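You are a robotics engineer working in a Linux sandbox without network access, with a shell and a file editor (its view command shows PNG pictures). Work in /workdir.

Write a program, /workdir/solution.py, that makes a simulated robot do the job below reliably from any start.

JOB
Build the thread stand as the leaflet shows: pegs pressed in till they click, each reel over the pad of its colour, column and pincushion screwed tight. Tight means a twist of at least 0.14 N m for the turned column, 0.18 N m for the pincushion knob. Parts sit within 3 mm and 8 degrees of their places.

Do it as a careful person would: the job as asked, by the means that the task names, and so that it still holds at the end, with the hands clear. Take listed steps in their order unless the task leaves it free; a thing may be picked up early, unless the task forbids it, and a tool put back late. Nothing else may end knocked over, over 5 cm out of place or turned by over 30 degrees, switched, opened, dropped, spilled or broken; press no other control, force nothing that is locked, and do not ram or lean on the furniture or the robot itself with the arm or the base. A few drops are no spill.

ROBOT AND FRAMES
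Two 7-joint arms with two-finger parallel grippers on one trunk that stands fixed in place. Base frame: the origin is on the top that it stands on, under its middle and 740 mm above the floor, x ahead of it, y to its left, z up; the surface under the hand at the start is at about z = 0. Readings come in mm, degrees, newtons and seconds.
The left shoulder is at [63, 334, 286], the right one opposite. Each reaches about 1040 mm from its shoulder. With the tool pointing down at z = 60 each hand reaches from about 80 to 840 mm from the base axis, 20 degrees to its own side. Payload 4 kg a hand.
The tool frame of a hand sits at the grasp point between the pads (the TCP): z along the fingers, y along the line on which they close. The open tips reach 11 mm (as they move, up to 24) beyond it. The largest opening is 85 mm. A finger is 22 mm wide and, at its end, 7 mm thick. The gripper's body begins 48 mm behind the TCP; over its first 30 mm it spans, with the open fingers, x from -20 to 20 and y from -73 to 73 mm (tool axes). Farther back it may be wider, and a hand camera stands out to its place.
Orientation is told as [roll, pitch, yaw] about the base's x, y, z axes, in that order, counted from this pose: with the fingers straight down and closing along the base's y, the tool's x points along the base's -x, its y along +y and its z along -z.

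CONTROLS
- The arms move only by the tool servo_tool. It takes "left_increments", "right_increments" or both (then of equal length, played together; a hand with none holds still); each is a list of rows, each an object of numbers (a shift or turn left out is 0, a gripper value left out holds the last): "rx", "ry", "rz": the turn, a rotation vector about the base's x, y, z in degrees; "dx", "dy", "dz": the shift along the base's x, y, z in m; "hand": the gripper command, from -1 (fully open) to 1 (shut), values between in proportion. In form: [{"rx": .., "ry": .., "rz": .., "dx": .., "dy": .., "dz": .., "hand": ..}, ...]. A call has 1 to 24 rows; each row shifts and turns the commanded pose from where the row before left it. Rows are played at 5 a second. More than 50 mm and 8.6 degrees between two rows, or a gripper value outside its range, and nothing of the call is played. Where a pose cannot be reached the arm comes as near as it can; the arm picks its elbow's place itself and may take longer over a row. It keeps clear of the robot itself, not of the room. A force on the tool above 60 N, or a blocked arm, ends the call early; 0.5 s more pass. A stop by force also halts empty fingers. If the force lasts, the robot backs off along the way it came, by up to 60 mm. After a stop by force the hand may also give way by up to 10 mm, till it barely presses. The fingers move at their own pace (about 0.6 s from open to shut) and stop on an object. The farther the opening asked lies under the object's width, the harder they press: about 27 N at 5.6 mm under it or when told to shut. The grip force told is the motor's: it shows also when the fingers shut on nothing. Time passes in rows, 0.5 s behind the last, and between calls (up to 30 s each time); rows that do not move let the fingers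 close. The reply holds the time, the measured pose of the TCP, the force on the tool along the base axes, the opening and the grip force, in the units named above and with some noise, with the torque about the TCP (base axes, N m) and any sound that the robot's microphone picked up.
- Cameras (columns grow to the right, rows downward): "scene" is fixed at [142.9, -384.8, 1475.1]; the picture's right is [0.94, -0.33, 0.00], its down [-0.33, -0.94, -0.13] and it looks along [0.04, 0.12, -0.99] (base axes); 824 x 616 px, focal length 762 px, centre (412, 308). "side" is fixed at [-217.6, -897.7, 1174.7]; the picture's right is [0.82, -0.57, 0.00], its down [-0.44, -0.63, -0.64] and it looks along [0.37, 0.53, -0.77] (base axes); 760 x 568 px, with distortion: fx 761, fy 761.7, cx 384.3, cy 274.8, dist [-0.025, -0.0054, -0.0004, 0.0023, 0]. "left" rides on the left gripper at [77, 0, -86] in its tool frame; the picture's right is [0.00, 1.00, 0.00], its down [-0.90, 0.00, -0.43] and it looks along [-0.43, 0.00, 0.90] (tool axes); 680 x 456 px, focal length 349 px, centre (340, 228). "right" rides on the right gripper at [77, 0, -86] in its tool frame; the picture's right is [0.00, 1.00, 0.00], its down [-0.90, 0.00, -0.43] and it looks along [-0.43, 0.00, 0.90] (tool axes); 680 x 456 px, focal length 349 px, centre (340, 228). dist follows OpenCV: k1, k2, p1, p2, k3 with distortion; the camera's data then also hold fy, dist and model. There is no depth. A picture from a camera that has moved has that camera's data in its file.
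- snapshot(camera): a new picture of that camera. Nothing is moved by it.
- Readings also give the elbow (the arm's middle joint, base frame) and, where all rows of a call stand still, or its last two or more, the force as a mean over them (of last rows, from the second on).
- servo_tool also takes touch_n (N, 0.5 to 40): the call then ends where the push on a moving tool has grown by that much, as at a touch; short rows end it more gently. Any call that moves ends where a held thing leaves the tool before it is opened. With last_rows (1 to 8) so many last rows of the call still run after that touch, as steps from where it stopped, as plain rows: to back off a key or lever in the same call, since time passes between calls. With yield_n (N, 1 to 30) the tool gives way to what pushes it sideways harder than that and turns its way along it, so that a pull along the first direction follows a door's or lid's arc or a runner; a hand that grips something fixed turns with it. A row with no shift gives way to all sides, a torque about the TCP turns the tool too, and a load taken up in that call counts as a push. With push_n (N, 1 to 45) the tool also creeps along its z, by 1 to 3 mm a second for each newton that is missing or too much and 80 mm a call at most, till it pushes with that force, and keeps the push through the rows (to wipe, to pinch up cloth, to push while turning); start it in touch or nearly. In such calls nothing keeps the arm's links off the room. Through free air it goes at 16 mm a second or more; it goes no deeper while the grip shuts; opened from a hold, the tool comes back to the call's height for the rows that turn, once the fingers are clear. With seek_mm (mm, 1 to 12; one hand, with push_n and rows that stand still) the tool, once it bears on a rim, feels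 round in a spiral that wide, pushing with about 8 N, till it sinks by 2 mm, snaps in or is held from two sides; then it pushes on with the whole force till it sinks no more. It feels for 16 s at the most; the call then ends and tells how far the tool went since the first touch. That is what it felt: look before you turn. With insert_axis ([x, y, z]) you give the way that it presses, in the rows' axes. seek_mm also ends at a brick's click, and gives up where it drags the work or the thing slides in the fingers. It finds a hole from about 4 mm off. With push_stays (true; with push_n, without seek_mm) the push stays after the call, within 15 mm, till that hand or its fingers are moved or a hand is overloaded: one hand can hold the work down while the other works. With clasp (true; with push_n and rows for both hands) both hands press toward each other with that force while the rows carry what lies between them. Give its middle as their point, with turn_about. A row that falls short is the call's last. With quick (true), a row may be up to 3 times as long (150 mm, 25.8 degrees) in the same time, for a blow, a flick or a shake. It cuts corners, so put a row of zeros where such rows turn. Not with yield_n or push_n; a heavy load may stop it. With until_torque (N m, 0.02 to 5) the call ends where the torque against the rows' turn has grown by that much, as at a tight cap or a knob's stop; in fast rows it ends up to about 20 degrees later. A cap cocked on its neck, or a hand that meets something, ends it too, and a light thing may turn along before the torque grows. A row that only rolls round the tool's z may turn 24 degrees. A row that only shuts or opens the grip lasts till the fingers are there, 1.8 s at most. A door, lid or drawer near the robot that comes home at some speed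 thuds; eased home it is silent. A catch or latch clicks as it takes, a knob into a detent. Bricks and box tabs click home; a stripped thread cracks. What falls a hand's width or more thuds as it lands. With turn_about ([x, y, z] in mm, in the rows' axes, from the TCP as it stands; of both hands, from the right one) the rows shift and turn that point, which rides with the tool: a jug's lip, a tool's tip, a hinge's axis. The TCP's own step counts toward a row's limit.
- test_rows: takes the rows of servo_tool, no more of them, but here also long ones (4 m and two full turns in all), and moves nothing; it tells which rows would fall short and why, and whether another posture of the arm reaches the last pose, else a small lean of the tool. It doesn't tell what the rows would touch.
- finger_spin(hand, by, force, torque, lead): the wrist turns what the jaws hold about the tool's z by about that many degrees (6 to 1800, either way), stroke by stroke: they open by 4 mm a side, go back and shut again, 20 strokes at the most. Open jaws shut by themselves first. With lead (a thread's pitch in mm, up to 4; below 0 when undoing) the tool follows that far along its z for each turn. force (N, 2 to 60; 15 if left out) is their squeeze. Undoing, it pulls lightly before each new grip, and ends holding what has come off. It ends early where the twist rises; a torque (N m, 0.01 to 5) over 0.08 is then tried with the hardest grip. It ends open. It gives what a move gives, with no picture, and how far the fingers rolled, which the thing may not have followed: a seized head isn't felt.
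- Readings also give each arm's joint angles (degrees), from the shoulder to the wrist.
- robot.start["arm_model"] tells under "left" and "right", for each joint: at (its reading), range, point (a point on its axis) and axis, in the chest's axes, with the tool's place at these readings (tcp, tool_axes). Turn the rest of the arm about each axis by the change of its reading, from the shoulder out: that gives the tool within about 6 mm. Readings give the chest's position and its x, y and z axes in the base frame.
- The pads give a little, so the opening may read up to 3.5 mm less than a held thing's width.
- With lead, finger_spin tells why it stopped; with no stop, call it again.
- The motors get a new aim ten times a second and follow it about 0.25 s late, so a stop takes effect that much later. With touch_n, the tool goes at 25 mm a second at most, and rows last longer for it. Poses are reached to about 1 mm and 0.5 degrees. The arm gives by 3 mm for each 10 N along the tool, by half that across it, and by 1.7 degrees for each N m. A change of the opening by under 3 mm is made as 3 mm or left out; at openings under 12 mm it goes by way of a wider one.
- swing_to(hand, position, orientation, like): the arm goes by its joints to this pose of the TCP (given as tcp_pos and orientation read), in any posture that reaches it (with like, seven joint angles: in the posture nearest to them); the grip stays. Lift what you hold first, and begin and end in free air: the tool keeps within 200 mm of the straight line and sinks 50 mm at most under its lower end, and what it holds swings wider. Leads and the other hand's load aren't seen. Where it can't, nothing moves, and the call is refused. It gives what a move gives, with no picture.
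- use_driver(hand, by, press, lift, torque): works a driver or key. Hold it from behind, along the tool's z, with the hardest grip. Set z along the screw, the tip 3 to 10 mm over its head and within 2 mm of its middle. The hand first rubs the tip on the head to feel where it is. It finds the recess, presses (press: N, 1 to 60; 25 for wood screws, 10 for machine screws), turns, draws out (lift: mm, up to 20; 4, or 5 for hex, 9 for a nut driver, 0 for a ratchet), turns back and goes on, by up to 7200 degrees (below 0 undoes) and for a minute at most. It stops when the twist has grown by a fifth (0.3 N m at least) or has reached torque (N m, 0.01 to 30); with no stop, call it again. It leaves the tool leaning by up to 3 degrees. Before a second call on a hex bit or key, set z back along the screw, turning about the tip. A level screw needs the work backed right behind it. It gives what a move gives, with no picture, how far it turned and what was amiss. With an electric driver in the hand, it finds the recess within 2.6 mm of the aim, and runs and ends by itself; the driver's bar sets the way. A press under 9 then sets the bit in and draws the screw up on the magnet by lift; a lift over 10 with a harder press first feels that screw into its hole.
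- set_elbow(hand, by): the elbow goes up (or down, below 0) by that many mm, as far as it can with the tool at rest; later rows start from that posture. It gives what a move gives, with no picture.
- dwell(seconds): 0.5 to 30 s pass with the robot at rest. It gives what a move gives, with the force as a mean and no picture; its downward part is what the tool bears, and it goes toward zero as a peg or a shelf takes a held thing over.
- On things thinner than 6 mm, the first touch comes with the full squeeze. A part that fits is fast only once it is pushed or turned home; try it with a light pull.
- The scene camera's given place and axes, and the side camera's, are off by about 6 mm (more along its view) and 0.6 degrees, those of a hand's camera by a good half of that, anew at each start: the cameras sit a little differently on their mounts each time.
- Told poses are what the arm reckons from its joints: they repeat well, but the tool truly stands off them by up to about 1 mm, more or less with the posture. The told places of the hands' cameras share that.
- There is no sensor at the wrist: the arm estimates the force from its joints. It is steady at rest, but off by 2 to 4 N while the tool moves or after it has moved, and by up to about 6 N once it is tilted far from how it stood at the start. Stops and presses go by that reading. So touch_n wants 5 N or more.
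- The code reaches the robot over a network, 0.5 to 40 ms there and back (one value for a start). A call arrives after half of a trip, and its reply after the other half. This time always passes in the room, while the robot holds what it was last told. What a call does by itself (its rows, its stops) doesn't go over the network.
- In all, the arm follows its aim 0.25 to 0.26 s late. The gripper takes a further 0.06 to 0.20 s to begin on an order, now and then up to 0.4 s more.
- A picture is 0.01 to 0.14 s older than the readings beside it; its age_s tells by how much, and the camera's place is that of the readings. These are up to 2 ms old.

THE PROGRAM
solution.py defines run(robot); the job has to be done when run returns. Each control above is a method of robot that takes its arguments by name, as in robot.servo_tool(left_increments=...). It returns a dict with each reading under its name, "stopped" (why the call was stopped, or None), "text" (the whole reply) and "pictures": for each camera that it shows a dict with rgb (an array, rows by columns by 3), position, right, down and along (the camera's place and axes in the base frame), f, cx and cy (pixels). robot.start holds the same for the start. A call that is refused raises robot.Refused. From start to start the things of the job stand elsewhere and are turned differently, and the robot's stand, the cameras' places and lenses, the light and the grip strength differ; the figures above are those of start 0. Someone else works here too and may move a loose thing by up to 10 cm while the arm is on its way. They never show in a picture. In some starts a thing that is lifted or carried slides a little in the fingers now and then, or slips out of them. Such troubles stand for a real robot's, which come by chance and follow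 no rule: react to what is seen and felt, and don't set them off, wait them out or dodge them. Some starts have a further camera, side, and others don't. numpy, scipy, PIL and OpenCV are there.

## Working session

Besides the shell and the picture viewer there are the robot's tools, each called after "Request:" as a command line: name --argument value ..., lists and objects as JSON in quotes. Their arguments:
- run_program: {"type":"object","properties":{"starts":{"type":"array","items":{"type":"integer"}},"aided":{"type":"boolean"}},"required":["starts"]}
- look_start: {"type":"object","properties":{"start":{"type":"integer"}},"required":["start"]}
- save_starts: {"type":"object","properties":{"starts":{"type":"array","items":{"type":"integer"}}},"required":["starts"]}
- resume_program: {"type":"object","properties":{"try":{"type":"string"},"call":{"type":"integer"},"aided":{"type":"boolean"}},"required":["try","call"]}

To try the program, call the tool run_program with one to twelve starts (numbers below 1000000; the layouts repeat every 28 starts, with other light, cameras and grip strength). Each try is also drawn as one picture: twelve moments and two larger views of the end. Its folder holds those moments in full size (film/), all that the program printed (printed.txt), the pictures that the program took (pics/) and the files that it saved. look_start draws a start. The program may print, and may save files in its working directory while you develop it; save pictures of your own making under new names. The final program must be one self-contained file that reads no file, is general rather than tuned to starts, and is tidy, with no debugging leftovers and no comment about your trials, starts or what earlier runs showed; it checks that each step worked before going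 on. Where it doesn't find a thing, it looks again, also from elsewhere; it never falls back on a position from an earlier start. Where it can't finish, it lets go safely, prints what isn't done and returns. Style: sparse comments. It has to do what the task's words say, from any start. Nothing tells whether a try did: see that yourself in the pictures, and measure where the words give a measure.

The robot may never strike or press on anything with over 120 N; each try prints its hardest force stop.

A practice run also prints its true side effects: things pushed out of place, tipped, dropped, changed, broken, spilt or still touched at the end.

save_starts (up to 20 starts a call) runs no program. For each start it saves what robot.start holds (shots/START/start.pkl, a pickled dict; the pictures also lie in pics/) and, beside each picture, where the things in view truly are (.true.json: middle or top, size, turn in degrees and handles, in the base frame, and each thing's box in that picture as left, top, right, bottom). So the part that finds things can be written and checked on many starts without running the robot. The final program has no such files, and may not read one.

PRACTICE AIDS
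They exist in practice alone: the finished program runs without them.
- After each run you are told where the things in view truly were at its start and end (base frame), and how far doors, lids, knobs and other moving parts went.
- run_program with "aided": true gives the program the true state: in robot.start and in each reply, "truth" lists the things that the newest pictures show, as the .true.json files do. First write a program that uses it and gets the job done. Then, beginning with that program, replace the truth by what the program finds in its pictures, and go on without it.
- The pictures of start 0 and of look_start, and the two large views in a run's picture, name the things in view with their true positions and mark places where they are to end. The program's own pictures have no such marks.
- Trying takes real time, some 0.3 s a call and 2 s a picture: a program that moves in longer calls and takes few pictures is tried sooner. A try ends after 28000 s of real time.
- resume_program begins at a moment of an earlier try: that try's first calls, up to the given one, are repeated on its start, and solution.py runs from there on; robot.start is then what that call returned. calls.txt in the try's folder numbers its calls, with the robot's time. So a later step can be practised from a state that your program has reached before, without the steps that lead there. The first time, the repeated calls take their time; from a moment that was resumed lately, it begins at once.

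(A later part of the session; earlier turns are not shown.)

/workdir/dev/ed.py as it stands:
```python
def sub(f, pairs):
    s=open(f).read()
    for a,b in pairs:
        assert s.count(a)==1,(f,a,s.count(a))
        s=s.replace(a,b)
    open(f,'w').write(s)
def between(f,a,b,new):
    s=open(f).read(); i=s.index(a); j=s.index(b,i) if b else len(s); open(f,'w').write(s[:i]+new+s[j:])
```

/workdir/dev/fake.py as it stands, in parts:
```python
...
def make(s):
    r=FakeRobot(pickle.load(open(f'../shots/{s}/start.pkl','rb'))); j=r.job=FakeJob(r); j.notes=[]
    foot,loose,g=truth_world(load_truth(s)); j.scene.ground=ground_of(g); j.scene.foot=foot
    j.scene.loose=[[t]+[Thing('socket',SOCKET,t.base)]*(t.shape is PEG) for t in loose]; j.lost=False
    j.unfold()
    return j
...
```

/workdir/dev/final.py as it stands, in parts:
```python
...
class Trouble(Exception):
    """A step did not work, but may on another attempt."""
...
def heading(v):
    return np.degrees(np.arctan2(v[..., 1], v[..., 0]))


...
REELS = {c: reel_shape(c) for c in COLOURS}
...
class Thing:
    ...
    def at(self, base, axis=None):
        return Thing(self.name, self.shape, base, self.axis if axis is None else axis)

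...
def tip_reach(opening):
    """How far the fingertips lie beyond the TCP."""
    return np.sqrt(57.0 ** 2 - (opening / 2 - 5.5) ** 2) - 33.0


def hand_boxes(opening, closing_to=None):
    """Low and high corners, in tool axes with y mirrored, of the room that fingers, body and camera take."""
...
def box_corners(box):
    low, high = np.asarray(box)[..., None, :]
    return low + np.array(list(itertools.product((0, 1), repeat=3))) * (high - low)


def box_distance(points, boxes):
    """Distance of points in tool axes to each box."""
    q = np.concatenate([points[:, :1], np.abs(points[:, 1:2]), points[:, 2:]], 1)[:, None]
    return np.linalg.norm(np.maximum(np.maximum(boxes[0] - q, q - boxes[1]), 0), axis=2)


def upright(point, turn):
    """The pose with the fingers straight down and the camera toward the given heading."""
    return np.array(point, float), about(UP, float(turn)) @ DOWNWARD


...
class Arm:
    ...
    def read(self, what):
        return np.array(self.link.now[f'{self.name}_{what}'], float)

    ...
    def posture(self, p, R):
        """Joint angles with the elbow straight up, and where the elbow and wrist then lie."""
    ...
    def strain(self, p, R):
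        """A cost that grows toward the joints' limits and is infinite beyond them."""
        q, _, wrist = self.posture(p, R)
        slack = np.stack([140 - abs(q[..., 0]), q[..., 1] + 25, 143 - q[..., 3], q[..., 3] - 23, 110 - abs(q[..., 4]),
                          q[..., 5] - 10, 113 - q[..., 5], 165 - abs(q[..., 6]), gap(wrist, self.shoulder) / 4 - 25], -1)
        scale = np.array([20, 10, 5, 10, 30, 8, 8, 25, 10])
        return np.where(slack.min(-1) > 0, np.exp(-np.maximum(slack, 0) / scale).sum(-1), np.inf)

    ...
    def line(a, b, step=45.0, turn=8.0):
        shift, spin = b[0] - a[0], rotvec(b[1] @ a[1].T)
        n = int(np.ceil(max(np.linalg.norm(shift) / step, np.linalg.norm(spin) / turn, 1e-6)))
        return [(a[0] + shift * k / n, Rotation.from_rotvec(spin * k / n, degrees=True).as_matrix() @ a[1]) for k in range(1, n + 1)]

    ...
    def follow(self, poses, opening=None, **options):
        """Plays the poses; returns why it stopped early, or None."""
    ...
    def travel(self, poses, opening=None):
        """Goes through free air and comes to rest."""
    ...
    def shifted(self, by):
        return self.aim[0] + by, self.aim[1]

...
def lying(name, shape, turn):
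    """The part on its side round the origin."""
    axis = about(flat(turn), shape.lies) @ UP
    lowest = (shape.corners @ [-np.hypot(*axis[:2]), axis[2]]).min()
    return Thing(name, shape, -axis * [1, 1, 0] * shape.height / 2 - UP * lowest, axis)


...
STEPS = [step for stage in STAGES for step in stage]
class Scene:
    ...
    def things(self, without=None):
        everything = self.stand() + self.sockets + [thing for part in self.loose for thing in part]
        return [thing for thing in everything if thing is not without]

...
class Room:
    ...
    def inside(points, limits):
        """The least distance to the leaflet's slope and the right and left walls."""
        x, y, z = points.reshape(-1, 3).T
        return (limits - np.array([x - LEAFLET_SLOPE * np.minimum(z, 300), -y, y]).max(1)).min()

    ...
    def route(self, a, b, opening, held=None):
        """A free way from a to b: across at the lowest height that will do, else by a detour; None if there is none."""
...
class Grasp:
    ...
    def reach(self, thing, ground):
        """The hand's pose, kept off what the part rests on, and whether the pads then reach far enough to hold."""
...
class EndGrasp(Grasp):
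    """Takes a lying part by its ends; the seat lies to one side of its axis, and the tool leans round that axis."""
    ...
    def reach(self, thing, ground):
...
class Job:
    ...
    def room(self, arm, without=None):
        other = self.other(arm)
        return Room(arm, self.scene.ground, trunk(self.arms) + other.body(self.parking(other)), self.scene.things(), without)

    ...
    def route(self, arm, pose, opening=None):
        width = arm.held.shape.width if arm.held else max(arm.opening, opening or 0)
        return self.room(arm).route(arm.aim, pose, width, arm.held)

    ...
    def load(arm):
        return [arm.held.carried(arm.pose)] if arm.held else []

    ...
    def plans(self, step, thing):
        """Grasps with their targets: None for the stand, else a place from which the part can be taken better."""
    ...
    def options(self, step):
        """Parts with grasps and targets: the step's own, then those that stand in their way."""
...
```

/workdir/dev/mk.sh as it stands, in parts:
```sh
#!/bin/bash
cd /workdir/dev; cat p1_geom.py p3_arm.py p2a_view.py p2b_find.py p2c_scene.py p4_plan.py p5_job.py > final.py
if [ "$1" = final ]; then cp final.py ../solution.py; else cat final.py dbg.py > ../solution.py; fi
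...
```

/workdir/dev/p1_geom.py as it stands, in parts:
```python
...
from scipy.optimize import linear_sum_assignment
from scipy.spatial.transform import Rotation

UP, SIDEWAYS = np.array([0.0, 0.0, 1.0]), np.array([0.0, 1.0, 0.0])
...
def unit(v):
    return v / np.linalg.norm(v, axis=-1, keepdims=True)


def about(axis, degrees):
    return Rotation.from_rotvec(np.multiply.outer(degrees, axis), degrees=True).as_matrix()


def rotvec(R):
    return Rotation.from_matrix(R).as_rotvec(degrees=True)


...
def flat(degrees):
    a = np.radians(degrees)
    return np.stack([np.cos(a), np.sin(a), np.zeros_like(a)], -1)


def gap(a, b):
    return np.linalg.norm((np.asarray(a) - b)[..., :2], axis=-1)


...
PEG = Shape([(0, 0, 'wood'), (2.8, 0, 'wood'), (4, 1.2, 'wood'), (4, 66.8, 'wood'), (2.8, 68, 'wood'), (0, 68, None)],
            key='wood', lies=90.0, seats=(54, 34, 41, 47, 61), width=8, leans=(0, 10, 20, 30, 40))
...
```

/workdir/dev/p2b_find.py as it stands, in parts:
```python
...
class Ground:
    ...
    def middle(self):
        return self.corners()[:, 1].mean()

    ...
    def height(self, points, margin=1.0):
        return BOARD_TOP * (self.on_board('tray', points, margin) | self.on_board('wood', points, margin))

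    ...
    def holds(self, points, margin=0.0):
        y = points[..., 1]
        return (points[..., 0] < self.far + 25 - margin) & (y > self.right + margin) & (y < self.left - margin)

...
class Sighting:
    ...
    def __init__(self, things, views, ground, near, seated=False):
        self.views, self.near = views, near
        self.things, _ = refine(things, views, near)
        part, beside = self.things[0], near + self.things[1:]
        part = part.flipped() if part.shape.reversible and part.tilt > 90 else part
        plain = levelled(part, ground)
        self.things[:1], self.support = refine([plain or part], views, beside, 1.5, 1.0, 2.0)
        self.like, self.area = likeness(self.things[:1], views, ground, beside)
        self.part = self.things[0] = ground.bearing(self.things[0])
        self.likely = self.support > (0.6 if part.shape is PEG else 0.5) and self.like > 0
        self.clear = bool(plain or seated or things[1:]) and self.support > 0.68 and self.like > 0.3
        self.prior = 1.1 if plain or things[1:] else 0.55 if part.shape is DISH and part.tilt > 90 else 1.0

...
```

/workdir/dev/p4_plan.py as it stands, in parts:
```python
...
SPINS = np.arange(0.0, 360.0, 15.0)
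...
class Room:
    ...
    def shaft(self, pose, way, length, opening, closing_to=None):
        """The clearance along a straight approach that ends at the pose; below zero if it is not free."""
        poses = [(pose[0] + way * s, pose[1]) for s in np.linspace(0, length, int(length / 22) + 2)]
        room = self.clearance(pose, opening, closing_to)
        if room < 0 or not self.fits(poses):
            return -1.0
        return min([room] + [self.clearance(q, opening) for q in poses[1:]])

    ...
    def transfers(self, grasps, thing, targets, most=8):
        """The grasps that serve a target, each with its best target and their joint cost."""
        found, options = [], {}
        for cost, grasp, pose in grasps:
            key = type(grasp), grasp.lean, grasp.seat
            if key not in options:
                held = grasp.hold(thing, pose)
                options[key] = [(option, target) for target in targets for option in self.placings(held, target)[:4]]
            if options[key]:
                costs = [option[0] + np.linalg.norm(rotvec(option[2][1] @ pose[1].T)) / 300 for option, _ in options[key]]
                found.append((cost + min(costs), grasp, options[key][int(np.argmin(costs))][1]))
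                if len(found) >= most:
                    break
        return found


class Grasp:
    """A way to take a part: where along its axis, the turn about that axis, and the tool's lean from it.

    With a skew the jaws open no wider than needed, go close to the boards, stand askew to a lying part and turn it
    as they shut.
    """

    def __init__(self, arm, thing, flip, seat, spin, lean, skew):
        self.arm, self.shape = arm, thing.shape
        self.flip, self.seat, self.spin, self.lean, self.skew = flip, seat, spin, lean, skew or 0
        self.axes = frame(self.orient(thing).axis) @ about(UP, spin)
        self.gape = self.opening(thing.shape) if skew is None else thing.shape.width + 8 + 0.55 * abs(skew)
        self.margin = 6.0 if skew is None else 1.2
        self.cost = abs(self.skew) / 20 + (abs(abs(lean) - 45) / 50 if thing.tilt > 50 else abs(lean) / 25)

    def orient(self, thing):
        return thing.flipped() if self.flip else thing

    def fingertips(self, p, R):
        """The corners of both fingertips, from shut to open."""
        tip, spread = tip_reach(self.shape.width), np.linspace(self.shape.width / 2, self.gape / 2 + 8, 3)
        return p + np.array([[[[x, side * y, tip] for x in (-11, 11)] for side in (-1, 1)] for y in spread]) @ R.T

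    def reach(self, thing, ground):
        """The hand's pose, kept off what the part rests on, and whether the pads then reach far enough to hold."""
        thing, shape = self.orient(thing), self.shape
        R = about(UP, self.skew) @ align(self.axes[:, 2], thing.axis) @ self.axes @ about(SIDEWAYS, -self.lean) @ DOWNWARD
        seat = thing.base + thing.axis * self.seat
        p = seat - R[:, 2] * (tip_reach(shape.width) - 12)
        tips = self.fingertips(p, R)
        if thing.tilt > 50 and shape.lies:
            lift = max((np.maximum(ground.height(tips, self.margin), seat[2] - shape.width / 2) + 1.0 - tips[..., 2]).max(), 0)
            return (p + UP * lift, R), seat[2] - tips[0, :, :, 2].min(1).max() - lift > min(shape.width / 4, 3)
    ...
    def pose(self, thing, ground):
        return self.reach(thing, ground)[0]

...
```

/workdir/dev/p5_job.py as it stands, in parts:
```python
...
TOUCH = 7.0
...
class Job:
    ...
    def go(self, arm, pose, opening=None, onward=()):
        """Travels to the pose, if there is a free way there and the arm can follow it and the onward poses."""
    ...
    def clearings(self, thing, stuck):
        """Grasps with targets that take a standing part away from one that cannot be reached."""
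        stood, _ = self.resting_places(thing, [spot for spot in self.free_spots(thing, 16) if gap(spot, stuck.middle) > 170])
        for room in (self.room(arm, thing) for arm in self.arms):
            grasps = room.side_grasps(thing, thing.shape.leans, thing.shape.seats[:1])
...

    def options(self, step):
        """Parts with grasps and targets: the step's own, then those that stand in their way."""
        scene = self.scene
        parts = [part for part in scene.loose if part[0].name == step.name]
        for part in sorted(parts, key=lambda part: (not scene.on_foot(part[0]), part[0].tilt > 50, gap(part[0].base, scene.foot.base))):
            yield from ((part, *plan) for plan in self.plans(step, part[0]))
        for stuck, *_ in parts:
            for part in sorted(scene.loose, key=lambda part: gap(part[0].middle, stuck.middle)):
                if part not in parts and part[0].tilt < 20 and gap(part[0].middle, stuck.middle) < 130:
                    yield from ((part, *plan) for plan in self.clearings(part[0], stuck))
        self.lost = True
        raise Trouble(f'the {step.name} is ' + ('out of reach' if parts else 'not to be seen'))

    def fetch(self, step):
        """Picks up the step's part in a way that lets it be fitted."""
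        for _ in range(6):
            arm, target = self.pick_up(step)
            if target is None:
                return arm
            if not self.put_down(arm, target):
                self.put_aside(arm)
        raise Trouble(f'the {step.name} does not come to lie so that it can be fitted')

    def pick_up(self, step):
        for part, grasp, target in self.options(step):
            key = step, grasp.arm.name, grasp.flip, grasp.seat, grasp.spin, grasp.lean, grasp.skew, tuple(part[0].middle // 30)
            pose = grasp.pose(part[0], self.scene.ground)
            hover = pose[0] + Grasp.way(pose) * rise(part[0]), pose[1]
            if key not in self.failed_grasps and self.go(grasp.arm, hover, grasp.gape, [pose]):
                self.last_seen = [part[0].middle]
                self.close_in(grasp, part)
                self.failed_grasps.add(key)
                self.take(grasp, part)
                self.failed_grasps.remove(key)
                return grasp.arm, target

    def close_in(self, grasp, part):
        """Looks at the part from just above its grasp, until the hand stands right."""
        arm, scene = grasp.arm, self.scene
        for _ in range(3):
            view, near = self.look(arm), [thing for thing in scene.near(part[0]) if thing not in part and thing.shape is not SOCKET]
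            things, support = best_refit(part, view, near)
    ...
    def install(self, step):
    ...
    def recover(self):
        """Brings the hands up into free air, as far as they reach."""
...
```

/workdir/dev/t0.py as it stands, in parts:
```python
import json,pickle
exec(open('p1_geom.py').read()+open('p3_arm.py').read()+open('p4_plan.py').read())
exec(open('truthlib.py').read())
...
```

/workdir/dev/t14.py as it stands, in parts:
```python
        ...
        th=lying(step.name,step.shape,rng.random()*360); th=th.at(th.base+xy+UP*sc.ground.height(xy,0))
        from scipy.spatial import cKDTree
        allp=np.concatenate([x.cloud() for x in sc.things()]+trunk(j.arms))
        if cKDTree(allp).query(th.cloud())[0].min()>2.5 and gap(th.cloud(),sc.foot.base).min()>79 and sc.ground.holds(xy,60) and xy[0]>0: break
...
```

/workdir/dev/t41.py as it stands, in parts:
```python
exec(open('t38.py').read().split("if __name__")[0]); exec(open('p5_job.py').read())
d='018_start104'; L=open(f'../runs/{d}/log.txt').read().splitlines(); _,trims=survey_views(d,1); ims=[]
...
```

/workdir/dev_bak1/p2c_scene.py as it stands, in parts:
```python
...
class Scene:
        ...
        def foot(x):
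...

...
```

```bash
cd /workdir/dev; cat > t44.py <<'E'
exec(open('t27.py').read().split("if __name__=='__main__':\n    j=make")[0])
j=make(135%28); sc=j.scene
sc.mounted={s:s.home for s in STEPS[:10] if s.name!='blue reel'}
sc.loose=[p for p in sc.loose if p[0].name in ('column','dish','knob')]
b,a=pickle.load(open('/tmp/r135.pkl','rb')); th=Thing('blue reel',REELS['blue'],b,a); sc.loose.append([th])
arm=j.arms[0]; room=j.room(arm,th)
for c in itertools.product((False,True),(0,-9,9),(-60,-45,-30,30,45,60),(0,)):
    g=EndGrasp(arm,th,*c); pose,holds=g.reach(th,sc.ground); p,R=pose
    q=arm.posture(p,R)[0]
    if not np.isfinite(arm.strain(*pose)):
        if c[1]==0: print(c,'joint',q.round())
        continue
    boxes=hand_boxes(g.gape,g.shape.width)
    corners = p + box_corners([boxes[0] * [1, 0, 1] - boxes[1] * [0, 1, 0], boxes[1]]) @ R.T
    local=(room.robot-p)@R
    print(c,holds,q.round(),'low',corners[...,2].min(1).round(),'robot',box_distance(local,boxes).min(0).round(),room.inside(corners,room.limits).round())
E
OMP_NUM_THREADS=1 python t44.py
```

```text
(False, 0, -60, 0) joint [128.  69.   0. 145. -17.  27.  11.]
(False, 0, -45, 0) joint [131.  63.   0. 159. -67.   9.  59.]
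(False, 0, -30, 0) joint [ 138.   86.    0.  180. -169.   58.  159.]
(False, 0, 30, 0) joint [-68.  41.   0. 149.  13.  20. 175.]
(False, 0, 45, 0) joint [-66.  50.   0. 136.   8.  39. 178.]
(False, 0, 60, 0) joint [-66.  61.   0. 124.   6.  55. 179.]
(True, 0, -60, 0) True [-66.  61.   0. 124.   6.  55.  -1.] low [  1.  10.  14.  28.  22.  45. -37.  17.] robot [  0.  11.  26.  50.  64. 107.  90. 154.] 107.0
(True, 0, -45, 0) True [-66.  50.   0. 136.   8.  39.  -2.] low [ 1. 14. 24. 43. 48. 82. -4. 63.] robot [  0.   8.  17.  36.  40.  75.  84. 136.] 148.0
(True, 0, -30, 0) joint [-68.  41.   0. 149.  13.  20.  -5.]
(True, 0, 30, 0) joint [ 138.   86.    0.  180. -169.   58.  -21.]
(True, 0, 45, 0) joint [ 131.   63.    0.  159.  -67.    9. -121.]
(True, 0, 60, 0) joint [ 128.   69.    0.  145.  -17.   27. -169.]
(True, -9, -60, 0) True [-66.  61.   0. 126.   6.  53.  -1.] low [  1.  10.  14.  28.  22.  45. -37.  17.] robot [  0.   5.  17.  41.  55.  98.  81. 145.] 115.0
(True, -9, -45, 0) True [-67.  50.   0. 138.   8.  37.  -2.] low [ 1. 14. 24. 43. 48. 82. -4. 63.] robot [  0.   1.   8.  27.  31.  66.  76. 127.] 156.0
(True, 9, -60, 0) True [-65.  61.   0. 123.   6.  56.  -1.] low [  1.  10.  14.  28.  22.  45. -37.  17.] robot [  3.  20.  35.  59.  73. 116.  99. 163.] 99.0
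(True, 9, -45, 0) True [-66.  50.   0. 135.   7.  41.  -1.] low [ 1. 14. 24. 43. 48. 82. -4. 63.] robot [  3.  16.  26.  45.  49.  84.  93. 145.] 141.0
```

```bash
cd /workdir; cp -r dev dev_bak3; cd dev; python - <<'E'
from ed import sub
sub('p2b_find.py', [("""        self.likely = self.support > (0.6 if part.shape is PEG else 0.5) and self.like > 0
        self.clear = bool(plain or seated or things[1:]) and self.support > 0.68 and self.like > 0.3
""", """        printed = not ground.holds(part.middle, 15) and (not plain or (part.shape is PEG and part.tilt < 50))
        self.likely = self.support > (0.6 if part.shape is PEG else 0.5) and self.like > 0 and not printed
        self.clear = bool(plain or seated or things[1:]) and self.support > 0.68 and self.like > 0.3
        self.clear |= seated and self.support > 0.5 and self.like > 1.3
""")])
sub('p4_plan.py', [("""                costs = [option[0] + np.linalg.norm(rotvec(option[2][1] @ pose[1].T)) / 300 for option, _ in options[key]]
""", """                costs = [own + np.linalg.norm(rotvec(R @ pose[1].T)) / 300 + gap(p, pose[0]) / 700 for (own, _, (p, R)), _ in options[key]]
"""), ("""        return found


class Grasp:""", '''        return found

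    def escapes(self, thing):
        """Shifts along the ground that take the part farther from what hems it in, the best first."""
        cloud, others, found = thing.cloud()[::3], np.concatenate([self.things, self.robot]), []
        others = others[(others[:, 2] > cloud[:, 2].min() + 1) & (others[:, 2] < 140)]
        nearest = cKDTree(np.append(others, [UP * 1e4], 0))
        least = min(nearest.query(cloud)[0].min() - 2.5, 6)
        for way in flat(SPINS):
            for shift in way * np.arange(10, 81, 10)[:, None]:
                moved = cloud + shift
                if (nearest.query(moved)[0].min() < least or self.ground.height(moved, 6).max() > cloud[:, 2].min() + 3
                        or shift[0] < min(60 - thing.middle[0], 0) - 15):
                    break
                found.append((min(nearest.query(thing.middle + shift)[0], self.inside(moved, self.walls)), shift))
        now = min(nearest.query(thing.middle)[0], self.inside(cloud, self.walls))
        best = {tuple(unit(shift).round(2)): (room, shift) for room, shift in sorted(found, key=lambda entry: entry[0]) if room > now + 12}
        return [shift for _, shift in sorted(best.values(), key=lambda entry: -entry[0])]

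    def strokes(self, thing, shift):
        """Free first and last poses of the shut fingers that push the part by the shift, the easiest first."""
        cloud, way, found = thing.cloud(), unit(shift), []
        for lean, toward, turn in itertools.product((15, 35, 50, 62), SPINS[::2], SPINS[::3]):
            R = about(flat(toward), lean) @ upright(UP, turn)[1]
            tip = box_corners([[-11, -8, -10], [11, 8, 0]]) @ R.T + R[:, 2] * tip_reach(0.0)
            p = thing.middle - tip.mean(0)
            p = p + way * ((cloud @ way).min() - ((p + tip) @ way).max() - 8) + UP * (cloud[:, 2].min() + 2.5 - (p + tip)[:, 2].min())
            last = p + shift + 8 * way, R
            cost = self.arm.strain(p, R) + self.arm.strain(*last) + lean / 60
            if np.isfinite(cost) and min(box_distance((cloud - p) @ R, hand_boxes(0.0)).min() - 4, self.shaft((p, R), UP, 70.0, 0.0)) >= 0:
                found += [(cost, (p, R), last)] * (self.shaft((p, R), way, np.linalg.norm(shift) + 8, 0.0) >= 0)
        return [entry[1:] for entry in sorted(found, key=lambda entry: entry[0])]


class Grasp:''')])
sub('p1_geom.py', [("from scipy.spatial.transform", "from scipy.spatial import cKDTree\nfrom scipy.spatial.transform")])
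E
cat > t45.py <<'E'
exec(open('t27.py').read().split("if __name__=='__main__':\n    j=make")[0])
def world(lay):
    j=make(lay); sc=j.scene
    sc.mounted={s:s.home for s in STEPS[:10] if s.name!='blue reel'}
    sc.sockets=[p[1] for p in sc.loose if len(p)>1]
    sc.loose=[p for p in sc.loose if p[0].name in ('column','dish','knob')]
    return j
if __name__=='__main__':
  j=world(135%28); sc=j.scene
  b,a=pickle.load(open('/tmp/r135.pkl','rb')); th=Thing('blue reel',REELS['blue'],b,a); sc.loose.append([th])
  for arm in j.arms:
    room=j.room(arm,th)
    for sh in room.escapes(th):
        t0=time.time(); st=room.strokes(th,sh); print(arm.name,sh,len(st),'%.1fs'%(time.time()-t0), st and (st[0][0][0],st[0][0][1][:,2],arm.posture(*st[0][0])[0].round()))
E
OMP_NUM_THREADS=1 python t45.py
```

```text
left [ 0. 80.  0.] 0 0.1s []
left [20.7 77.3  0. ] 0 0.1s []
left [40.  69.3  0. ] 0 0.1s []
left [56.6 56.6  0. ] 0 0.1s []
left [-15.5  58.    0. ] 0 0.1s []
left [52. 30.  0.] 0 0.1s []Traceback (most recent call last):
  File "/workdir/dev/t45.py", line 14, in <module>
    t0=time.time(); st=room.strokes(th,sh); print(arm.name,sh,len(st),'%.1fs'%(time.time()-t0), st and (st[0][0][0],st[0][0][1][:,2],arm.posture(*st[0][0])[0].round()))
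                       ~~~~~~~~~~~~^^^^^^^
  File "p4_plan.py", line 187, in strokes
    found += [(cost, (p, R), last)] * (self.shaft((p, R), way, np.linalg.norm(shift) + 8, 0.0) >= 0)
             ~~~~~~~~~~~~~~~~~~~~~~~^~~~~~~~~~~~~~~~~~~~~~~~~~~~~~~~~~~~~~~~~~~~~~~~~~~~~~~~~~~~~~~~
TypeError: can't multiply sequence by non-int of type 'numpy.bool'
```

```bash
cd /workdir/dev; python - <<'E'
from ed import between
between('p4_plan.py', "    def escapes(self, thing):", "class Grasp:", '''    def escapes(self, thing):
        """Shifts along the ground that take the part farther from what hems it in, the best first."""
        cloud, others, found = thing.cloud(), np.concatenate([self.things, self.robot]), []
        others = others[(others[:, 2] > cloud[:, 2].min() + 1) & (others[:, 2] < 140)]
        for way in flat(SPINS):
            shifts = way * np.arange(0, 81, 10)[:, None]
            room = np.array([min(gap(others, thing.middle + shift).min(), self.inside(thing.middle + shift, self.walls)) for shift in shifts])
            free = [self.ground.height(cloud + shift, 4).max() < cloud[:, 2].min() + 3 and (thing.middle + shift)[0] > min(thing.middle[0], 60) - 1
                    for shift in shifts[1:]] & (room[1:] > min(room[0] - 3, thing.shape.height / 2 + 10))
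            last = np.argmax(room[:np.cumprod(free).sum() + 1])
            if room[last] > room[0] + 12:
                found.append((-room[last], shifts[last]))
        return [shift for _, shift in sorted(found, key=lambda entry: entry[0])]

    def strokes(self, thing, shift):
        """Free first and last poses of the shut fingers that push the part by the shift, the easiest first."""
        cloud, way, found = thing.cloud(), unit(shift), []
        for lean, toward, turn in itertools.product((15, 35, 50, 62), SPINS[::2], SPINS[::3]):
            R = about(flat(toward), lean) @ upright(UP, turn)[1]
            tip = box_corners([[-11, -8, -10], [11, 8, 0]]) @ R.T
            tip += thing.middle - tip.mean(0)
            back = way * ((cloud @ way).min() - (tip @ way).max() - 8) + UP * (cloud[:, 2].min() + 2.5 - tip[:, 2].min())
            p = thing.middle + back - R[:, 2] * (tip_reach(0.0) - 5)
            cost = self.arm.strain(p, R) + self.arm.strain(p + shift, R) + lean / 60
            if (np.isfinite(cost) and box_distance((cloud - p) @ R, hand_boxes(0.0)).min() > 4 and self.shaft((p, R), UP, 70.0, 0.0) >= 0
                    and self.shaft((p, R), way, np.linalg.norm(shift) + 8, 0.0) >= 0):
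                found.append((cost, (p, R), (p + shift + 8 * way, R)))
        return [entry[1:] for entry in sorted(found, key=lambda entry: entry[0])]


''')
E
grep -n "class Grasp" p4_plan.py; cat ed.py; OMP_NUM_THREADS=1 python t45.py
```

```text
189:class Grasp:
def sub(f, pairs):
    s=open(f).read()
    for a,b in pairs:
        assert s.count(a)==1,(f,a,s.count(a))
        s=s.replace(a,b)
    open(f,'w').write(s)
def between(f,a,b,new):
    s=open(f).read(); i=s.index(a); j=s.index(b,i) if b else len(s); open(f,'w').write(s[:i]+new+s[j:])
left [ 0. 80.  0.] 0 0.1s []
left [20.7 77.3  0. ] 0 0.1s []
left [40.  69.3  0. ] 0 0.1s []
left [56.6 56.6  0. ] 0 0.1s []
left [52. 30.  0.] 0 0.1s []
left [58.  15.5  0. ] 0 0.1s []
left [50.  0.  0.] 4 0.1s (array([ 16.3, 414.2,  23.4]), array([-0. , -0.8, -0.6]), array([-98.,  53.,   0., 129.,   8.,  48.,  90.]))
right [ 0. 80.  0.] 0 0.1s []
right [20.7 77.3  0. ] 0 0.1s []
right [40.  69.3  0. ] 0 0.1s []
right [56.6 56.6  0. ] 0 0.1s []
right [52. 30.  0.] 0 0.1s []
right [58.  15.5  0. ] 0 0.1s []
right [50.  0.  0.] 0 0.1s []
```

```bash
cd /workdir/dev; cat > t46.py <<'E'
exec(open('t45.py').read().split("if __name__=='__main__':\n  j=world")[0])
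rng=np.random.default_rng(int(sys.argv[1])); step=next(s for s in STEPS if s.name=='blue reel')
for n in range(int(sys.argv[2])):
    lay=int(rng.integers(28)); j=world(lay); sc=j.scene
    c,r=[(j.arms[0].shoulder*[1,1,0],46),(np.zeros(3),45)][n%3==2]
    while True:
        th=lying('blue reel',REELS['blue'],rng.uniform(0,180)); th=th.at(th.base+c+flat(rng.uniform(-110,110))*rng.uniform(60,110))
        if gap(th.cloud(),c).min()>r and sc.ground.height(th.cloud()).max()==0 and gap(th.cloud(),sc.foot.base).min()>80 and th.middle[0]>-20: break
    out=[]; t0=time.time(); first=th.middle
    for k in range(4):
        sc.loose=[p for p in sc.loose if p[0].name!='blue reel']+[[th]]
        pl=next(j.plans(step,th),None)
        if pl: out.append('PLAN %s%s'%(pl[0].arm.name[0],type(pl[0]).__name__[0])); break
        s=next(((arm,sh) for arm in j.arms for room in [j.room(arm,th)] for sh in room.escapes(th) if room.strokes(th,sh)),None)
        if not s: out.append('STUCK'); break
        th=th.at(th.base+s[1]); out.append('%s->%s'%(s[0].name[0],th.middle[:2].round()))
    print(lay,first[:2].round(),'ax %d'%(heading(th.axis)%180),*out,'%.0fs'%(time.time()-t0),flush=True)
E
(OMP_NUM_THREADS=1 python t46.py 1 24 > f1.out & OMP_NUM_THREADS=1 python t46.py 2 24 > f2.out; wait); cat f1.out f2.out
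```

```text
13 [ 82. 225.] ax 81 PLAN lG 0s
14 [157. 300.] ax 146 PLAN lG 0s
7 [ 79. -60.] ax 6 PLAN lE 7s
11 [ 91. 264.] ax 162 PLAN rG 6s
0 [169. 324.] ax 140 PLAN rG 0s
21 [57. 66.] ax 83 PLAN rG 6s
25 [ 40. 414.] ax 118 STUCK 7s
7 [148. 375.] ax 110 PLAN rG 6s
10 [-17. -85.] ax 75 PLAN lG 2s
17 [ 50. 238.] ax 172 PLAN rG 6s
21 [122. 249.] ax 16 PLAN lG 8s
23 [98.  4.] ax 1 PLAN lG 5s
1 [ 88. 394.] ax 124 STUCK 7s
4 [ 81. 431.] ax 104 l->[ 61. 466.] PLAN lE 9s
23 [68. 76.] ax 26 PLAN rG 7s
24 [102. 248.] ax 140 STUCK 11s
23 [ 79. 248.] ax 83 PLAN lG 7s
22 [ 86. -26.] ax 71 PLAN lE 8s
24 [ 56. 431.] ax 31 PLAN lG 4s
0 [119. 372.] ax 69 STUCK 9s
19 [ 22. -76.] ax 58 PLAN lG 6s
21 [111. 376.] ax 147 STUCK 9s
15 [110. 266.] ax 91 PLAN lG 8s
11 [69. 39.] ax 109 STUCK 9s
23 [ 83. 390.] ax 143 STUCK 7s
7 [120. 259.] ax 99 PLAN rG 5s
8 [ 90. -24.] ax 117 PLAN lG 7s
15 [155. 383.] ax 166 PLAN lG 0s
24 [ 88. 258.] ax 160 l->[118. 258.] STUCK 8s
19 [ 7. 99.] ax 1 PLAN rG 7s
27 [154. 320.] ax 76 PLAN lE 6s
8 [139. 395.] ax 69 STUCK 7s
16 [89.  6.] ax 163 STUCK 10s
18 [ 85. 411.] ax 20 PLAN lG 5s
2 [ 41. 237.] ax 108 PLAN lG 0s
19 [  4. 102.] ax 172 PLAN rG 0s
12 [152. 364.] ax 85 PLAN lE 6s
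10 [151. 326.] ax 171 STUCK 3s
17 [51. 73.] ax 78 PLAN rG 6s
14 [168. 333.] ax 21 PLAN lG 7s
15 [ 53. 429.] ax 143 STUCK 7s
6 [ 74. -16.] ax 86 STUCK 12s
6 [ 75. 261.] ax 91 PLAN lG 6s
1 [126. 268.] ax 169 l->[155. 275.] STUCK 17s
0 [96. 24.] ax 127 PLAN rE 8s
7 [ 89. 252.] ax 101 PLAN lG 7s
3 [ 76. 428.] ax 72 PLAN lG 4s
18 [ 54. -74.] ax 105 PLAN lG 5s
```

```bash
cd /workdir/dev; python - <<'E'
import pickle
m=pickle.load(open('../shots/1/start.pkl','rb'))['arm_model']['left']; print(m['range'])
E
cat > t47.py <<'E'
exec(open('t45.py').read().split("if __name__=='__main__':\n  j=world")[0])
CASES=[(25,40,414,118),(1,88,394,124),(24,102,248,140),(0,119,372,69),(21,111,376,147),(11,69,39,109),(23,83,390,143),(8,139,395,69),(16,89,6,163),(10,151,326,171),(15,53,429,143),(6,74,-16,86),(1,126,268,169)]
def case(lay,x,y,ax):
    j=world(lay); th=lying('blue reel',REELS['blue'],ax+90); th=th.at(th.base+[x,y,0]); j.scene.loose.append([th]); return j,th
if __name__=='__main__':
  for c in CASES:
    j,th=case(*c); print(c,j.arms[0].shoulder[:2],j.scene.ground.boards['wood'].base[:2],j.scene.ground.left,j.scene.ground.far)
    room=j.room(j.arms[0],th); print('    esc',[(int(heading(s)),int(np.linalg.norm(s))) for s in room.escapes(th)])
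    print('    strokes',*[(a.name[0],[int(h) for h in SPINS if room.strokes(th,flat(h)*30)]) for a in j.arms for room in [j.room(a,th)]])
E
OMP_NUM_THREADS=1 python t47.py
```

```text
[[-175.0, 175.0], [-126.0, 126.0], [-175.0, 175.0], [2.0, 145.0], [-175.0, 175.0], [-117.0, 117.0], [-175.0, 175.0]]
(25, 40, 414, 118) [ 60.  330.1] [330. 200.] 580.0 463.0
    esc [(59, 70), (45, 80), (90, 60), (75, 60), (29, 80), (14, 80), (0, 80)]
    strokes ('l', []) ('r', [315, 330, 345])
(1, 88, 394, 124) [ 60. 330.] [280. 450.] 830.0 413.0
    esc [(75, 80), (90, 80), (105, 80), (59, 60), (119, 50), (45, 40), (29, 30), (135, 40), (14, 30), (0, 30)]
    strokes ('l', [180, 195, 225, 240, 255, 270, 285, 300, 315, 330]) ('r', [])
(24, 102, 248, 140) [ 59.9 329.9] [230. 500.] 880.0 363.0
    esc [(-120, 80), (-105, 80), (-135, 60), (-90, 80), (-75, 80)]
    strokes ('l', [0, 15, 30, 45, 60, 75, 90, 105, 120, 135, 150]) ('r', [0, 15, 30, 45, 60, 75, 90, 105, 120, 135])
(0, 119, 372, 69) [ 59.9 330. ] [330. 100.] 480.0 463.0
    esc [(0, 80), (-14, 80), (15, 70), (-30, 80), (29, 50), (-45, 80), (44, 49), (59, 40), (75, 40), (-59, 80), (90, 40), (105, 50), (119, 59), (135, 80)]
    strokes ('l', [120, 135, 150, 165, 180, 195, 210, 225, 240, 255, 270]) ('r', [])
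(21, 111, 376, 147) [ 59.9 330.1] [330. 100.] 480.0 463.0
    esc [(0, 80), (-14, 80), (15, 70), (-30, 80), (29, 50), (44, 49), (-45, 80), (59, 40), (75, 40), (90, 40), (105, 50), (135, 70), (-59, 80), (119, 59)]
    strokes ('l', [165, 180, 195, 210]) ('r', [])
(11, 69, 39, 109) [ 60. 330.] [280. 150.] 530.0 413.0
    esc [(90, 80), (75, 80), (59, 80), (45, 70), (29, 60), (14, 49), (0, 50), (105, 30)]
    strokes ('l', [135, 150, 165, 180, 195, 210, 225, 240, 255, 270]) ('r', [135, 150, 165, 180, 195, 210, 225, 240, 255, 270, 285, 300, 315])
(23, 83, 390, 143) [ 59.9 329.8] [280. 450.] 830.0 413.0
    esc [(75, 80), (90, 80), (105, 80), (59, 70), (44, 49), (29, 40), (119, 40), (14, 30), (135, 29), (0, 30)]
    strokes ('l', [270, 285, 300]) ('r', [])
(8, 139, 395, 69) [ 60. 330.] [330. 100.] 480.0 463.0
    esc [(-30, 80), (-14, 80), (-45, 80), (0, 30), (14, 20), (-59, 80), (29, 20)]
    strokes ('l', [90, 105, 120, 135, 150, 165, 180, 195, 210, 225, 240, 255]) ('r', [90, 105, 120, 135, 150, 165])
(16, 89, 6, 163) [ 59.9 330.1] [280. 450.] 830.0 413.0
    esc [(75, 80), (59, 70), (90, 80), (-75, 80), (-59, 60), (-90, 80), (0, 30), (-14, 30), (14, 30), (-45, 40), (45, 40), (29, 30), (-30, 30)]
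    strokes ('l', [105, 120, 135, 150, 165]) ('r', [105, 120, 135, 150, 165])
(10, 151, 326, 171) [ 59.8 330. ] [230. 500.] 880.0 363.0
    esc []
    strokes ('l', [195, 210, 225]) ('r', [])
(15, 53, 429, 143) [ 60.1 330.1] [330. 200.] 580.0 463.0
    esc [(29, 80), (45, 59), (75, 50), (59, 50), (90, 50), (14, 80), (0, 80)]
    strokes ('l', [150, 165, 180, 195, 210, 225, 240]) ('r', [345])
(6, 74, -16, 86) [ 60.1 329.9] [280. 150.] 530.0 413.0
    esc [(0, 80), (-14, 80), (-30, 80), (-45, 80), (-59, 80), (-75, 80), (-90, 80), (29, 60), (45, 70), (14, 49), (59, 80), (75, 80), (-105, 49), (90, 80)]
    strokes ('l', [60, 75, 90, 105, 120, 135, 150, 165, 195, 210, 225, 240]) ('r', [120, 150, 165, 195, 210, 225, 240])
(1, 126, 268, 169) [ 60. 330.] [280. 450.] 830.0 413.0
    esc [(-105, 80), (-120, 80), (-90, 40), (-135, 80), (-75, 30), (-59, 30), (14, 30), (-45, 20), (0, 30), (-30, 20), (29, 40), (-14, 20)]
    strokes ('l', [15, 30, 45, 60, 75, 90, 105, 120, 135]) ('r', [15, 105, 120, 135])
```

```bash
cd /workdir/dev; cat > t48.py <<'E'
exec(open('t27.py').read().split("if __name__=='__main__':\n    j=make")[0])
rng=np.random.default_rng(int(sys.argv[1])); stuck=[]
for lay in range(int(sys.argv[1])%2,28,2):
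    for rep in range(int(sys.argv[2])):
        j=make(lay); sc=j.scene; k=int(rng.integers(5)); step=STEPS[5+k]
        sc.mounted={s:s.home for s in STEPS[:5+k]}; sc.sockets=[p[1] for p in sc.loose if len(p)>1]
        sc.loose=[p for p in sc.loose if p[0].name not in [s.name for s in sc.mounted]]
        part=next(p for p in sc.loose if p[0].name==step.name); old=part[0]
        for _ in range(200):
            th=lying(step.name,step.shape,rng.uniform(0,180)); spot=old.middle*[1,1,0]+np.append(rng.normal(size=2)*45,0)
            th=th.at(th.base+spot); h=sc.ground.height(th.cloud(),-8)
            if h.min()!=h.max(): continue
            th=th.at(th.base+UP*h.max()); cl=th.cloud()
            if (gap(cl,j.arms[0].shoulder).min()>46 and gap(cl,np.zeros(3)).min()>45 and th.middle[0]>-20 and sc.ground.holds(cl,0).all()
                and all(gap(cl,o.middle).min()>o.shape.radius*(1.4 if o.tilt>50 else 1) for o in sc.things(old))): break
        part[0]=th; t0=time.time()
        try: pl=next(j.options(step))
        except Trouble: pl=None
        if pl is None: stuck.append((lay,k,th.base,th.axis)); print(lay,step.name,old.middle[:2].round(),th.middle.round(),'ax %d'%(heading(th.axis)%180),flush=True)
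pickle.dump(stuck,open('/tmp/stuck%s.pkl'%sys.argv[1],'wb')); print(len(stuck),'of',14*int(sys.argv[2]))
E
(OMP_NUM_THREADS=1 python t48.py 1 12 > f1.out & OMP_NUM_THREADS=1 python t48.py 2 12 > f2.out; wait); cat f1.out f2.out
```

```text
0 of 168
2 white reel [164. 298.] [120. 374.  16.] ax 99
18 white reel [130. 391.] [105. 389.  16.] ax 100
2 of 168
```

```bash
cd /workdir/dev; python - <<'E'
from ed import between, sub
between('p4_plan.py', "    def escapes(self, thing):", "    def strokes(self", '''    def escapes(self, thing):
        """Free shifts of the part along the ground, those that leave it the most room first."""
        cloud, others, found = thing.cloud(), np.concatenate([self.things, self.robot]), []
        others = others[(others[:, 2] > cloud[:, 2].min() + 1) & (others[:, 2] < 140)]

        def room(point):
            return min(gap(others, point).min(), self.inside(point, self.walls), point[0] + 60)

        for way in flat(SPINS):
            for length in range(15, 76, 15):
                shift = way * length
                if (room(thing.middle + shift) < min(room(thing.middle) - 3, thing.shape.height / 2 + 10)
                        or self.ground.height(cloud + shift, 4).max() > cloud[:, 2].min() + 3):
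                    break
                found += [shift] * (length > 15)
        return sorted(found, key=lambda shift: -room(thing.middle + shift))

''')
sub('p5_job.py', [("""                    yield from ((part, *plan) for plan in self.clearings(part[0], stuck))
        self.lost = True
        raise Trouble(f'the {step.name} is ' + ('out of reach' if parts else 'not to be seen'))
""", '''                    yield from ((part, *plan) for plan in self.clearings(part[0], stuck))

    def nudge(self, thing):
        """Pushes a part that cannot be gripped to another place, with the shut fingers."""
        rooms = [self.room(arm, thing) for arm in self.arms]
        for shift, room in itertools.product(rooms[0].escapes(thing), rooms):
            arm = room.arm
            for first, last in room.strokes(thing, shift)[:3]:
                if self.go(arm, (first[0] + UP * 70, first[1]), 0.0, [first, last]):
                    if not arm.follow(arm.line(arm.aim, first), touch_n=TOUCH):
                        arm.follow(arm.line(arm.aim, last, step=3.0), touch_n=TOUCH)
                    self.last_seen = [thing.middle + shift]
                    return
'''), ("""                return grasp.arm, target

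""", """                return grasp.arm, target
        self.lost, stuck = True, next((part[0] for part in self.scene.loose if part[0].name == step.name), None)
        if stuck and stuck.tilt > 50 and self.setbacks:
            self.nudge(stuck)
        raise Trouble(f'the {step.name} is ' + ('out of reach' if stuck else 'not to be seen'))

""")])
E
cat > t49.py <<'E'
exec(open('t47.py').read().split("if __name__")[0].replace("split(\"if __name__=='__main__':\\n  j=world\")","XX")) if 0 else exec(open('t45.py').read().split("if __name__=='__main__':\n  j=world")[0])
CASES=[(23,61.5,400,150),(2,120,374,99),(18,105,389,100),(25,40,414,118),(1,88,394,124),(24,102,248,140),(0,119,372,69),(21,111,376,147),(11,69,39,109),(23,83,390,143),(8,139,395,69),(16,89,6,163),(10,151,326,171),(15,53,429,143),(6,74,-16,86),(1,126,268,169)]
step=next(s for s in STEPS if s.name=='blue reel')
for lay,x,y,ax in CASES[int(sys.argv[1])::2]:
    j=world(lay); sc=j.scene; th=lying('blue reel',REELS['blue'],ax+90); th=th.at(th.base+[x,y,0]); out=[]; t0=time.time(); j.setbacks=1
    for k in range(5):
        sc.loose=[p for p in sc.loose if p[0].name!='blue reel']+[[th]]; j.last_seen=[]
        try: j.pick_up(step); out.append('PLAN '+j.notes[-1]); break
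        except Trouble: pass
        if not j.last_seen: out.append('STUCK'); break
        th=th.at(th.base+j.last_seen[0]-th.middle); out.append('->%s'%th.middle[:2].round()); j.recover()
    print((lay,x,y,ax),*out,'%.0fs'%(time.time()-t0),flush=True)
E
(OMP_NUM_THREADS=1 python t49.py 0 > f1.out 2>&1 & OMP_NUM_THREADS=1 python t49.py 1 > f2.out 2>&1; wait); cat f1.out f2.out; awk '$2>=414 && $2<=424' ../runs/024_start135/calls.txt
```

```text
(23, 61.5, 400, 150) STUCK 15s
(18, 105, 389, 100) ->[ 52. 442.] ->[ 84. 474.] PLAN blu*:r-120 51s
(1, 88, 394, 124) ->[114. 379.] ->[ 91. 418.] PLAN blu*:l-45 28s
(0, 119, 372, 69) ->[ 89. 424.] STUCK 23s
(11, 69, 39, 109) ->[16. 92.] PLAN blu*:r60 13s
(8, 139, 395, 69) ->[118. 416.] ->[ 89. 424.] STUCK 30s
(10, 151, 326, 171) STUCK 4s
(6, 74, -16, 86) ->[ 51. -55.] PLAN blu*:l-30 26s
(2, 120, 374, 99) ->[ 82. 439.] ->[ 60. 478.] ->[ 31. 470.] ->[ 57. 485.] ->[ 31. 470.] 40s
(25, 40, 414, 118) STUCK 16s
(24, 102, 248, 140) ->[123. 269.] ->[138. 295.] STUCK 40s
(21, 111, 376, 147) STUCK 19s
(23, 83, 390, 143) STUCK 15s
(16, 89, 6, 163) STUCK 16s
(15, 53, 429, 143) ->[ 14. 452.] ->[ 35. 473.] PLAN blu*:Er45 55s
(1, 126, 268, 169) ->[165. 290.] PLAN blu*:r75 13s
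289 414.5 s servo_tool
290 415.9 s servo_tool
291 415.9 s snapshot
292 421.8 s servo_tool
```

```bash
cd /workdir/dev; cat > t50.py <<'E'
exec(open('t45.py').read().split("if __name__=='__main__':\n  j=world")[0])
for lay,x,y,ax in [(23,61.5,400,150),(23,83,390,143),(21,111,376,147),(25,40,414,118),(16,89,6,163)]:
    j=world(lay); sc=j.scene; th=lying('blue reel',REELS['blue'],ax+90); th=th.at(th.base+[x,y,0]); sc.loose.append([th])
    rooms=[j.room(a,th) for a in j.arms]; print((lay,x,y,ax),sorted({int(round(heading(s))) for s in rooms[0].escapes(th)}))
    for sh in rooms[0].escapes(th):
        for room in rooms:
            st=room.strokes(th,sh)
            if st:
                f,l=st[0]; print('  ',room.arm.name,sh,len(st),room.arm.posture(*f)[0].round(),j.route(room.arm,(f[0]+UP*70,f[1]),0.0) is not None)
E
OMP_NUM_THREADS=1 python t50.py
```

```text
(23, 61.5, 400, 150) [0, 15, 30, 45, 60, 75, 90, 105, 120, 135, 150, 165, 180]Traceback (most recent call last):
  File "/workdir/dev/t50.py", line 9, in <module>
    f,l=st[0]; print('  ',room.arm.name,sh,len(st),room.arm.posture(*f)[0].round(),j.route(room.arm,(f[0]+UP*70,f[1]),0.0) is not None)
                                                                                   ~~~~~~~^^^^^^^^^^^^^^^^^^^^^^^^^^^^^^^^
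  File "<string>", line 41, in route
ValueError: call stack is not deep enough
```

```bash
cd /workdir/dev; sed -i 's/j.route(room.arm,/Job.route(j,room.arm,/' t50.py; OMP_NUM_THREADS=1 python t50.py
```

```text
(23, 61.5, 400, 150) [0, 15, 30, 45, 60, 75, 90, 105, 120, 135, 150, 165, 180]
   left [-60.   0.   0.] 1 [-81.  53.   0. 129.  -9.  48. 135.] False
   left [45.  0.  0.] 2 [-98.  53.   0. 129.   8.  48.  90.] False
   left [30.  0.  0.] 2 [-98.  53.   0. 129.   8.  48.  90.] False
(23, 83, 390, 143) [-30, -15, 0, 15, 30, 45, 60, 75, 90, 105, 120, 135, 150, 165]
(21, 111, 376, 147) [-60, -45, -30, -15, 0, 15, 30, 45, 60, 75, 90, 105, 120, 135, 150]
(25, 40, 414, 118) [-165, 0, 15, 30, 45, 60, 75, 90, 105, 120, 135, 150, 165, 180]
(16, 89, 6, 163) [-90, -75, -60, -45, -30, -15, 0, 15, 30, 45, 60, 75, 90]
```

```bash
cd /workdir/dev; python - <<'E'
from ed import between, sub
sub('p4_plan.py', [("""and self.shaft((p, R), UP, 70.0, 0.0) >= 0
""", """and self.shaft((p, R), -R[:, 2], 70.0, 0.0) >= 0
""")])
sub('p5_job.py', [("""                if self.go(arm, (first[0] + UP * 70, first[1]), 0.0, [first, last]):
                    if not arm.follow(arm.line(arm.aim, first), touch_n=TOUCH):
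                        arm.follow(arm.line(arm.aim, last, step=3.0), touch_n=TOUCH)
""", """                back = -70 * first[1][:, 2]
                if self.go(arm, (first[0] + back, first[1]), 0.0, [first, last]):
                    if not arm.follow(arm.line(arm.aim, first), touch_n=TOUCH):
                        arm.follow(arm.line(arm.aim, last, step=3.0), touch_n=TOUCH)
                    arm.travel(arm.line(arm.aim, arm.shifted(back)))
""")])
s=open('t48.py').read()
s=s.replace("""        try: pl=next(j.options(step))
        except Trouble: pl=None
""","""        pl=None
        for tr in range(3):
            try: j.install(step); pl=1; break
            except Trouble as e: j.recover(); j.notes.append(str(e))
""").replace("'ax %d'%(heading(th.axis)%180),","'ax %d'%(heading(th.axis)%180),j.notes[-4:],")
open('t48.py','w').write(s)
E
(OMP_NUM_THREADS=1 python t49.py 0 > f1.out 2>&1 & OMP_NUM_THREADS=1 python t49.py 1 > f2.out 2>&1; wait); cat f1.out f2.out
```

```text
(23, 61.5, 400, 150) ->[  2. 400.] PLAN blu*:l-45 19s
(18, 105, 389, 100) ->[ 52. 442.] ->[ 31. 463.] ->[ 63. 495.] PLAN blu*:El-30 35s
(1, 88, 394, 124) ->[114. 379.] ->[ 91. 418.] PLAN blu*:l-45 28s
(0, 119, 372, 69) ->[ 89. 424.] STUCK 23s
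(11, 69, 39, 109) ->[16. 92.] PLAN blu*:r60 13s
(8, 139, 395, 69) ->[118. 416.] ->[ 89. 424.] STUCK 32s
(10, 151, 326, 171) STUCK 4s
(6, 74, -16, 86) ->[ 74. -76.] PLAN blu*:l-45 17s
(2, 120, 374, 99) ->[ 82. 439.] ->[ 60. 478.] ->[ 31. 470.] ->[ 57. 485.] ->[ 31. 470.] 40s
(25, 40, 414, 118) STUCK 16s
(24, 102, 248, 140) ->[123. 269.] ->[138. 295.] STUCK 39s
(21, 111, 376, 147) STUCK 20s
(23, 83, 390, 143) STUCK 15s
(16, 89, 6, 163) ->[112. -33.] PLAN blu*:l-45 12s
(15, 53, 429, 143) ->[ 14. 452.] ->[ 35. 473.] PLAN blu*:Er45 57s
(1, 126, 268, 169) ->[165. 290.] PLAN blu*:r75 14s
```

```bash
cd /workdir/dev; (OMP_NUM_THREADS=1 python t48.py 3 8 > f1.out 2>&1 & OMP_NUM_THREADS=1 python t48.py 4 8 > f2.out 2>&1; wait); cat f1.out f2.out
```

```text
1 blue reel [170. 404.] [200. 277.  16.] ax 23 ['the blue reel is out of reach', 'the blue reel is out of reach', 'the blue reel is out of reach']
27 yellow reel [181. 311.] [126. 350.  16.] ax 78 ['the yellow reel is out of reach', 'the yellow reel is out of reach', 'the yellow reel is out of reach']
2 of 112
2 yellow reel [160. 235.] [115. 290.  16.] ax 75 ['the yellow reel is out of reach', 'the yellow reel is out of reach', 'the yellow reel is out of reach']
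14 blue reel [193. -74.] [93.  3. 16.] ax 127 ['the blue reel is out of reach', 'the blue reel is out of reach', 'the blue reel is out of reach']
2 of 112
```

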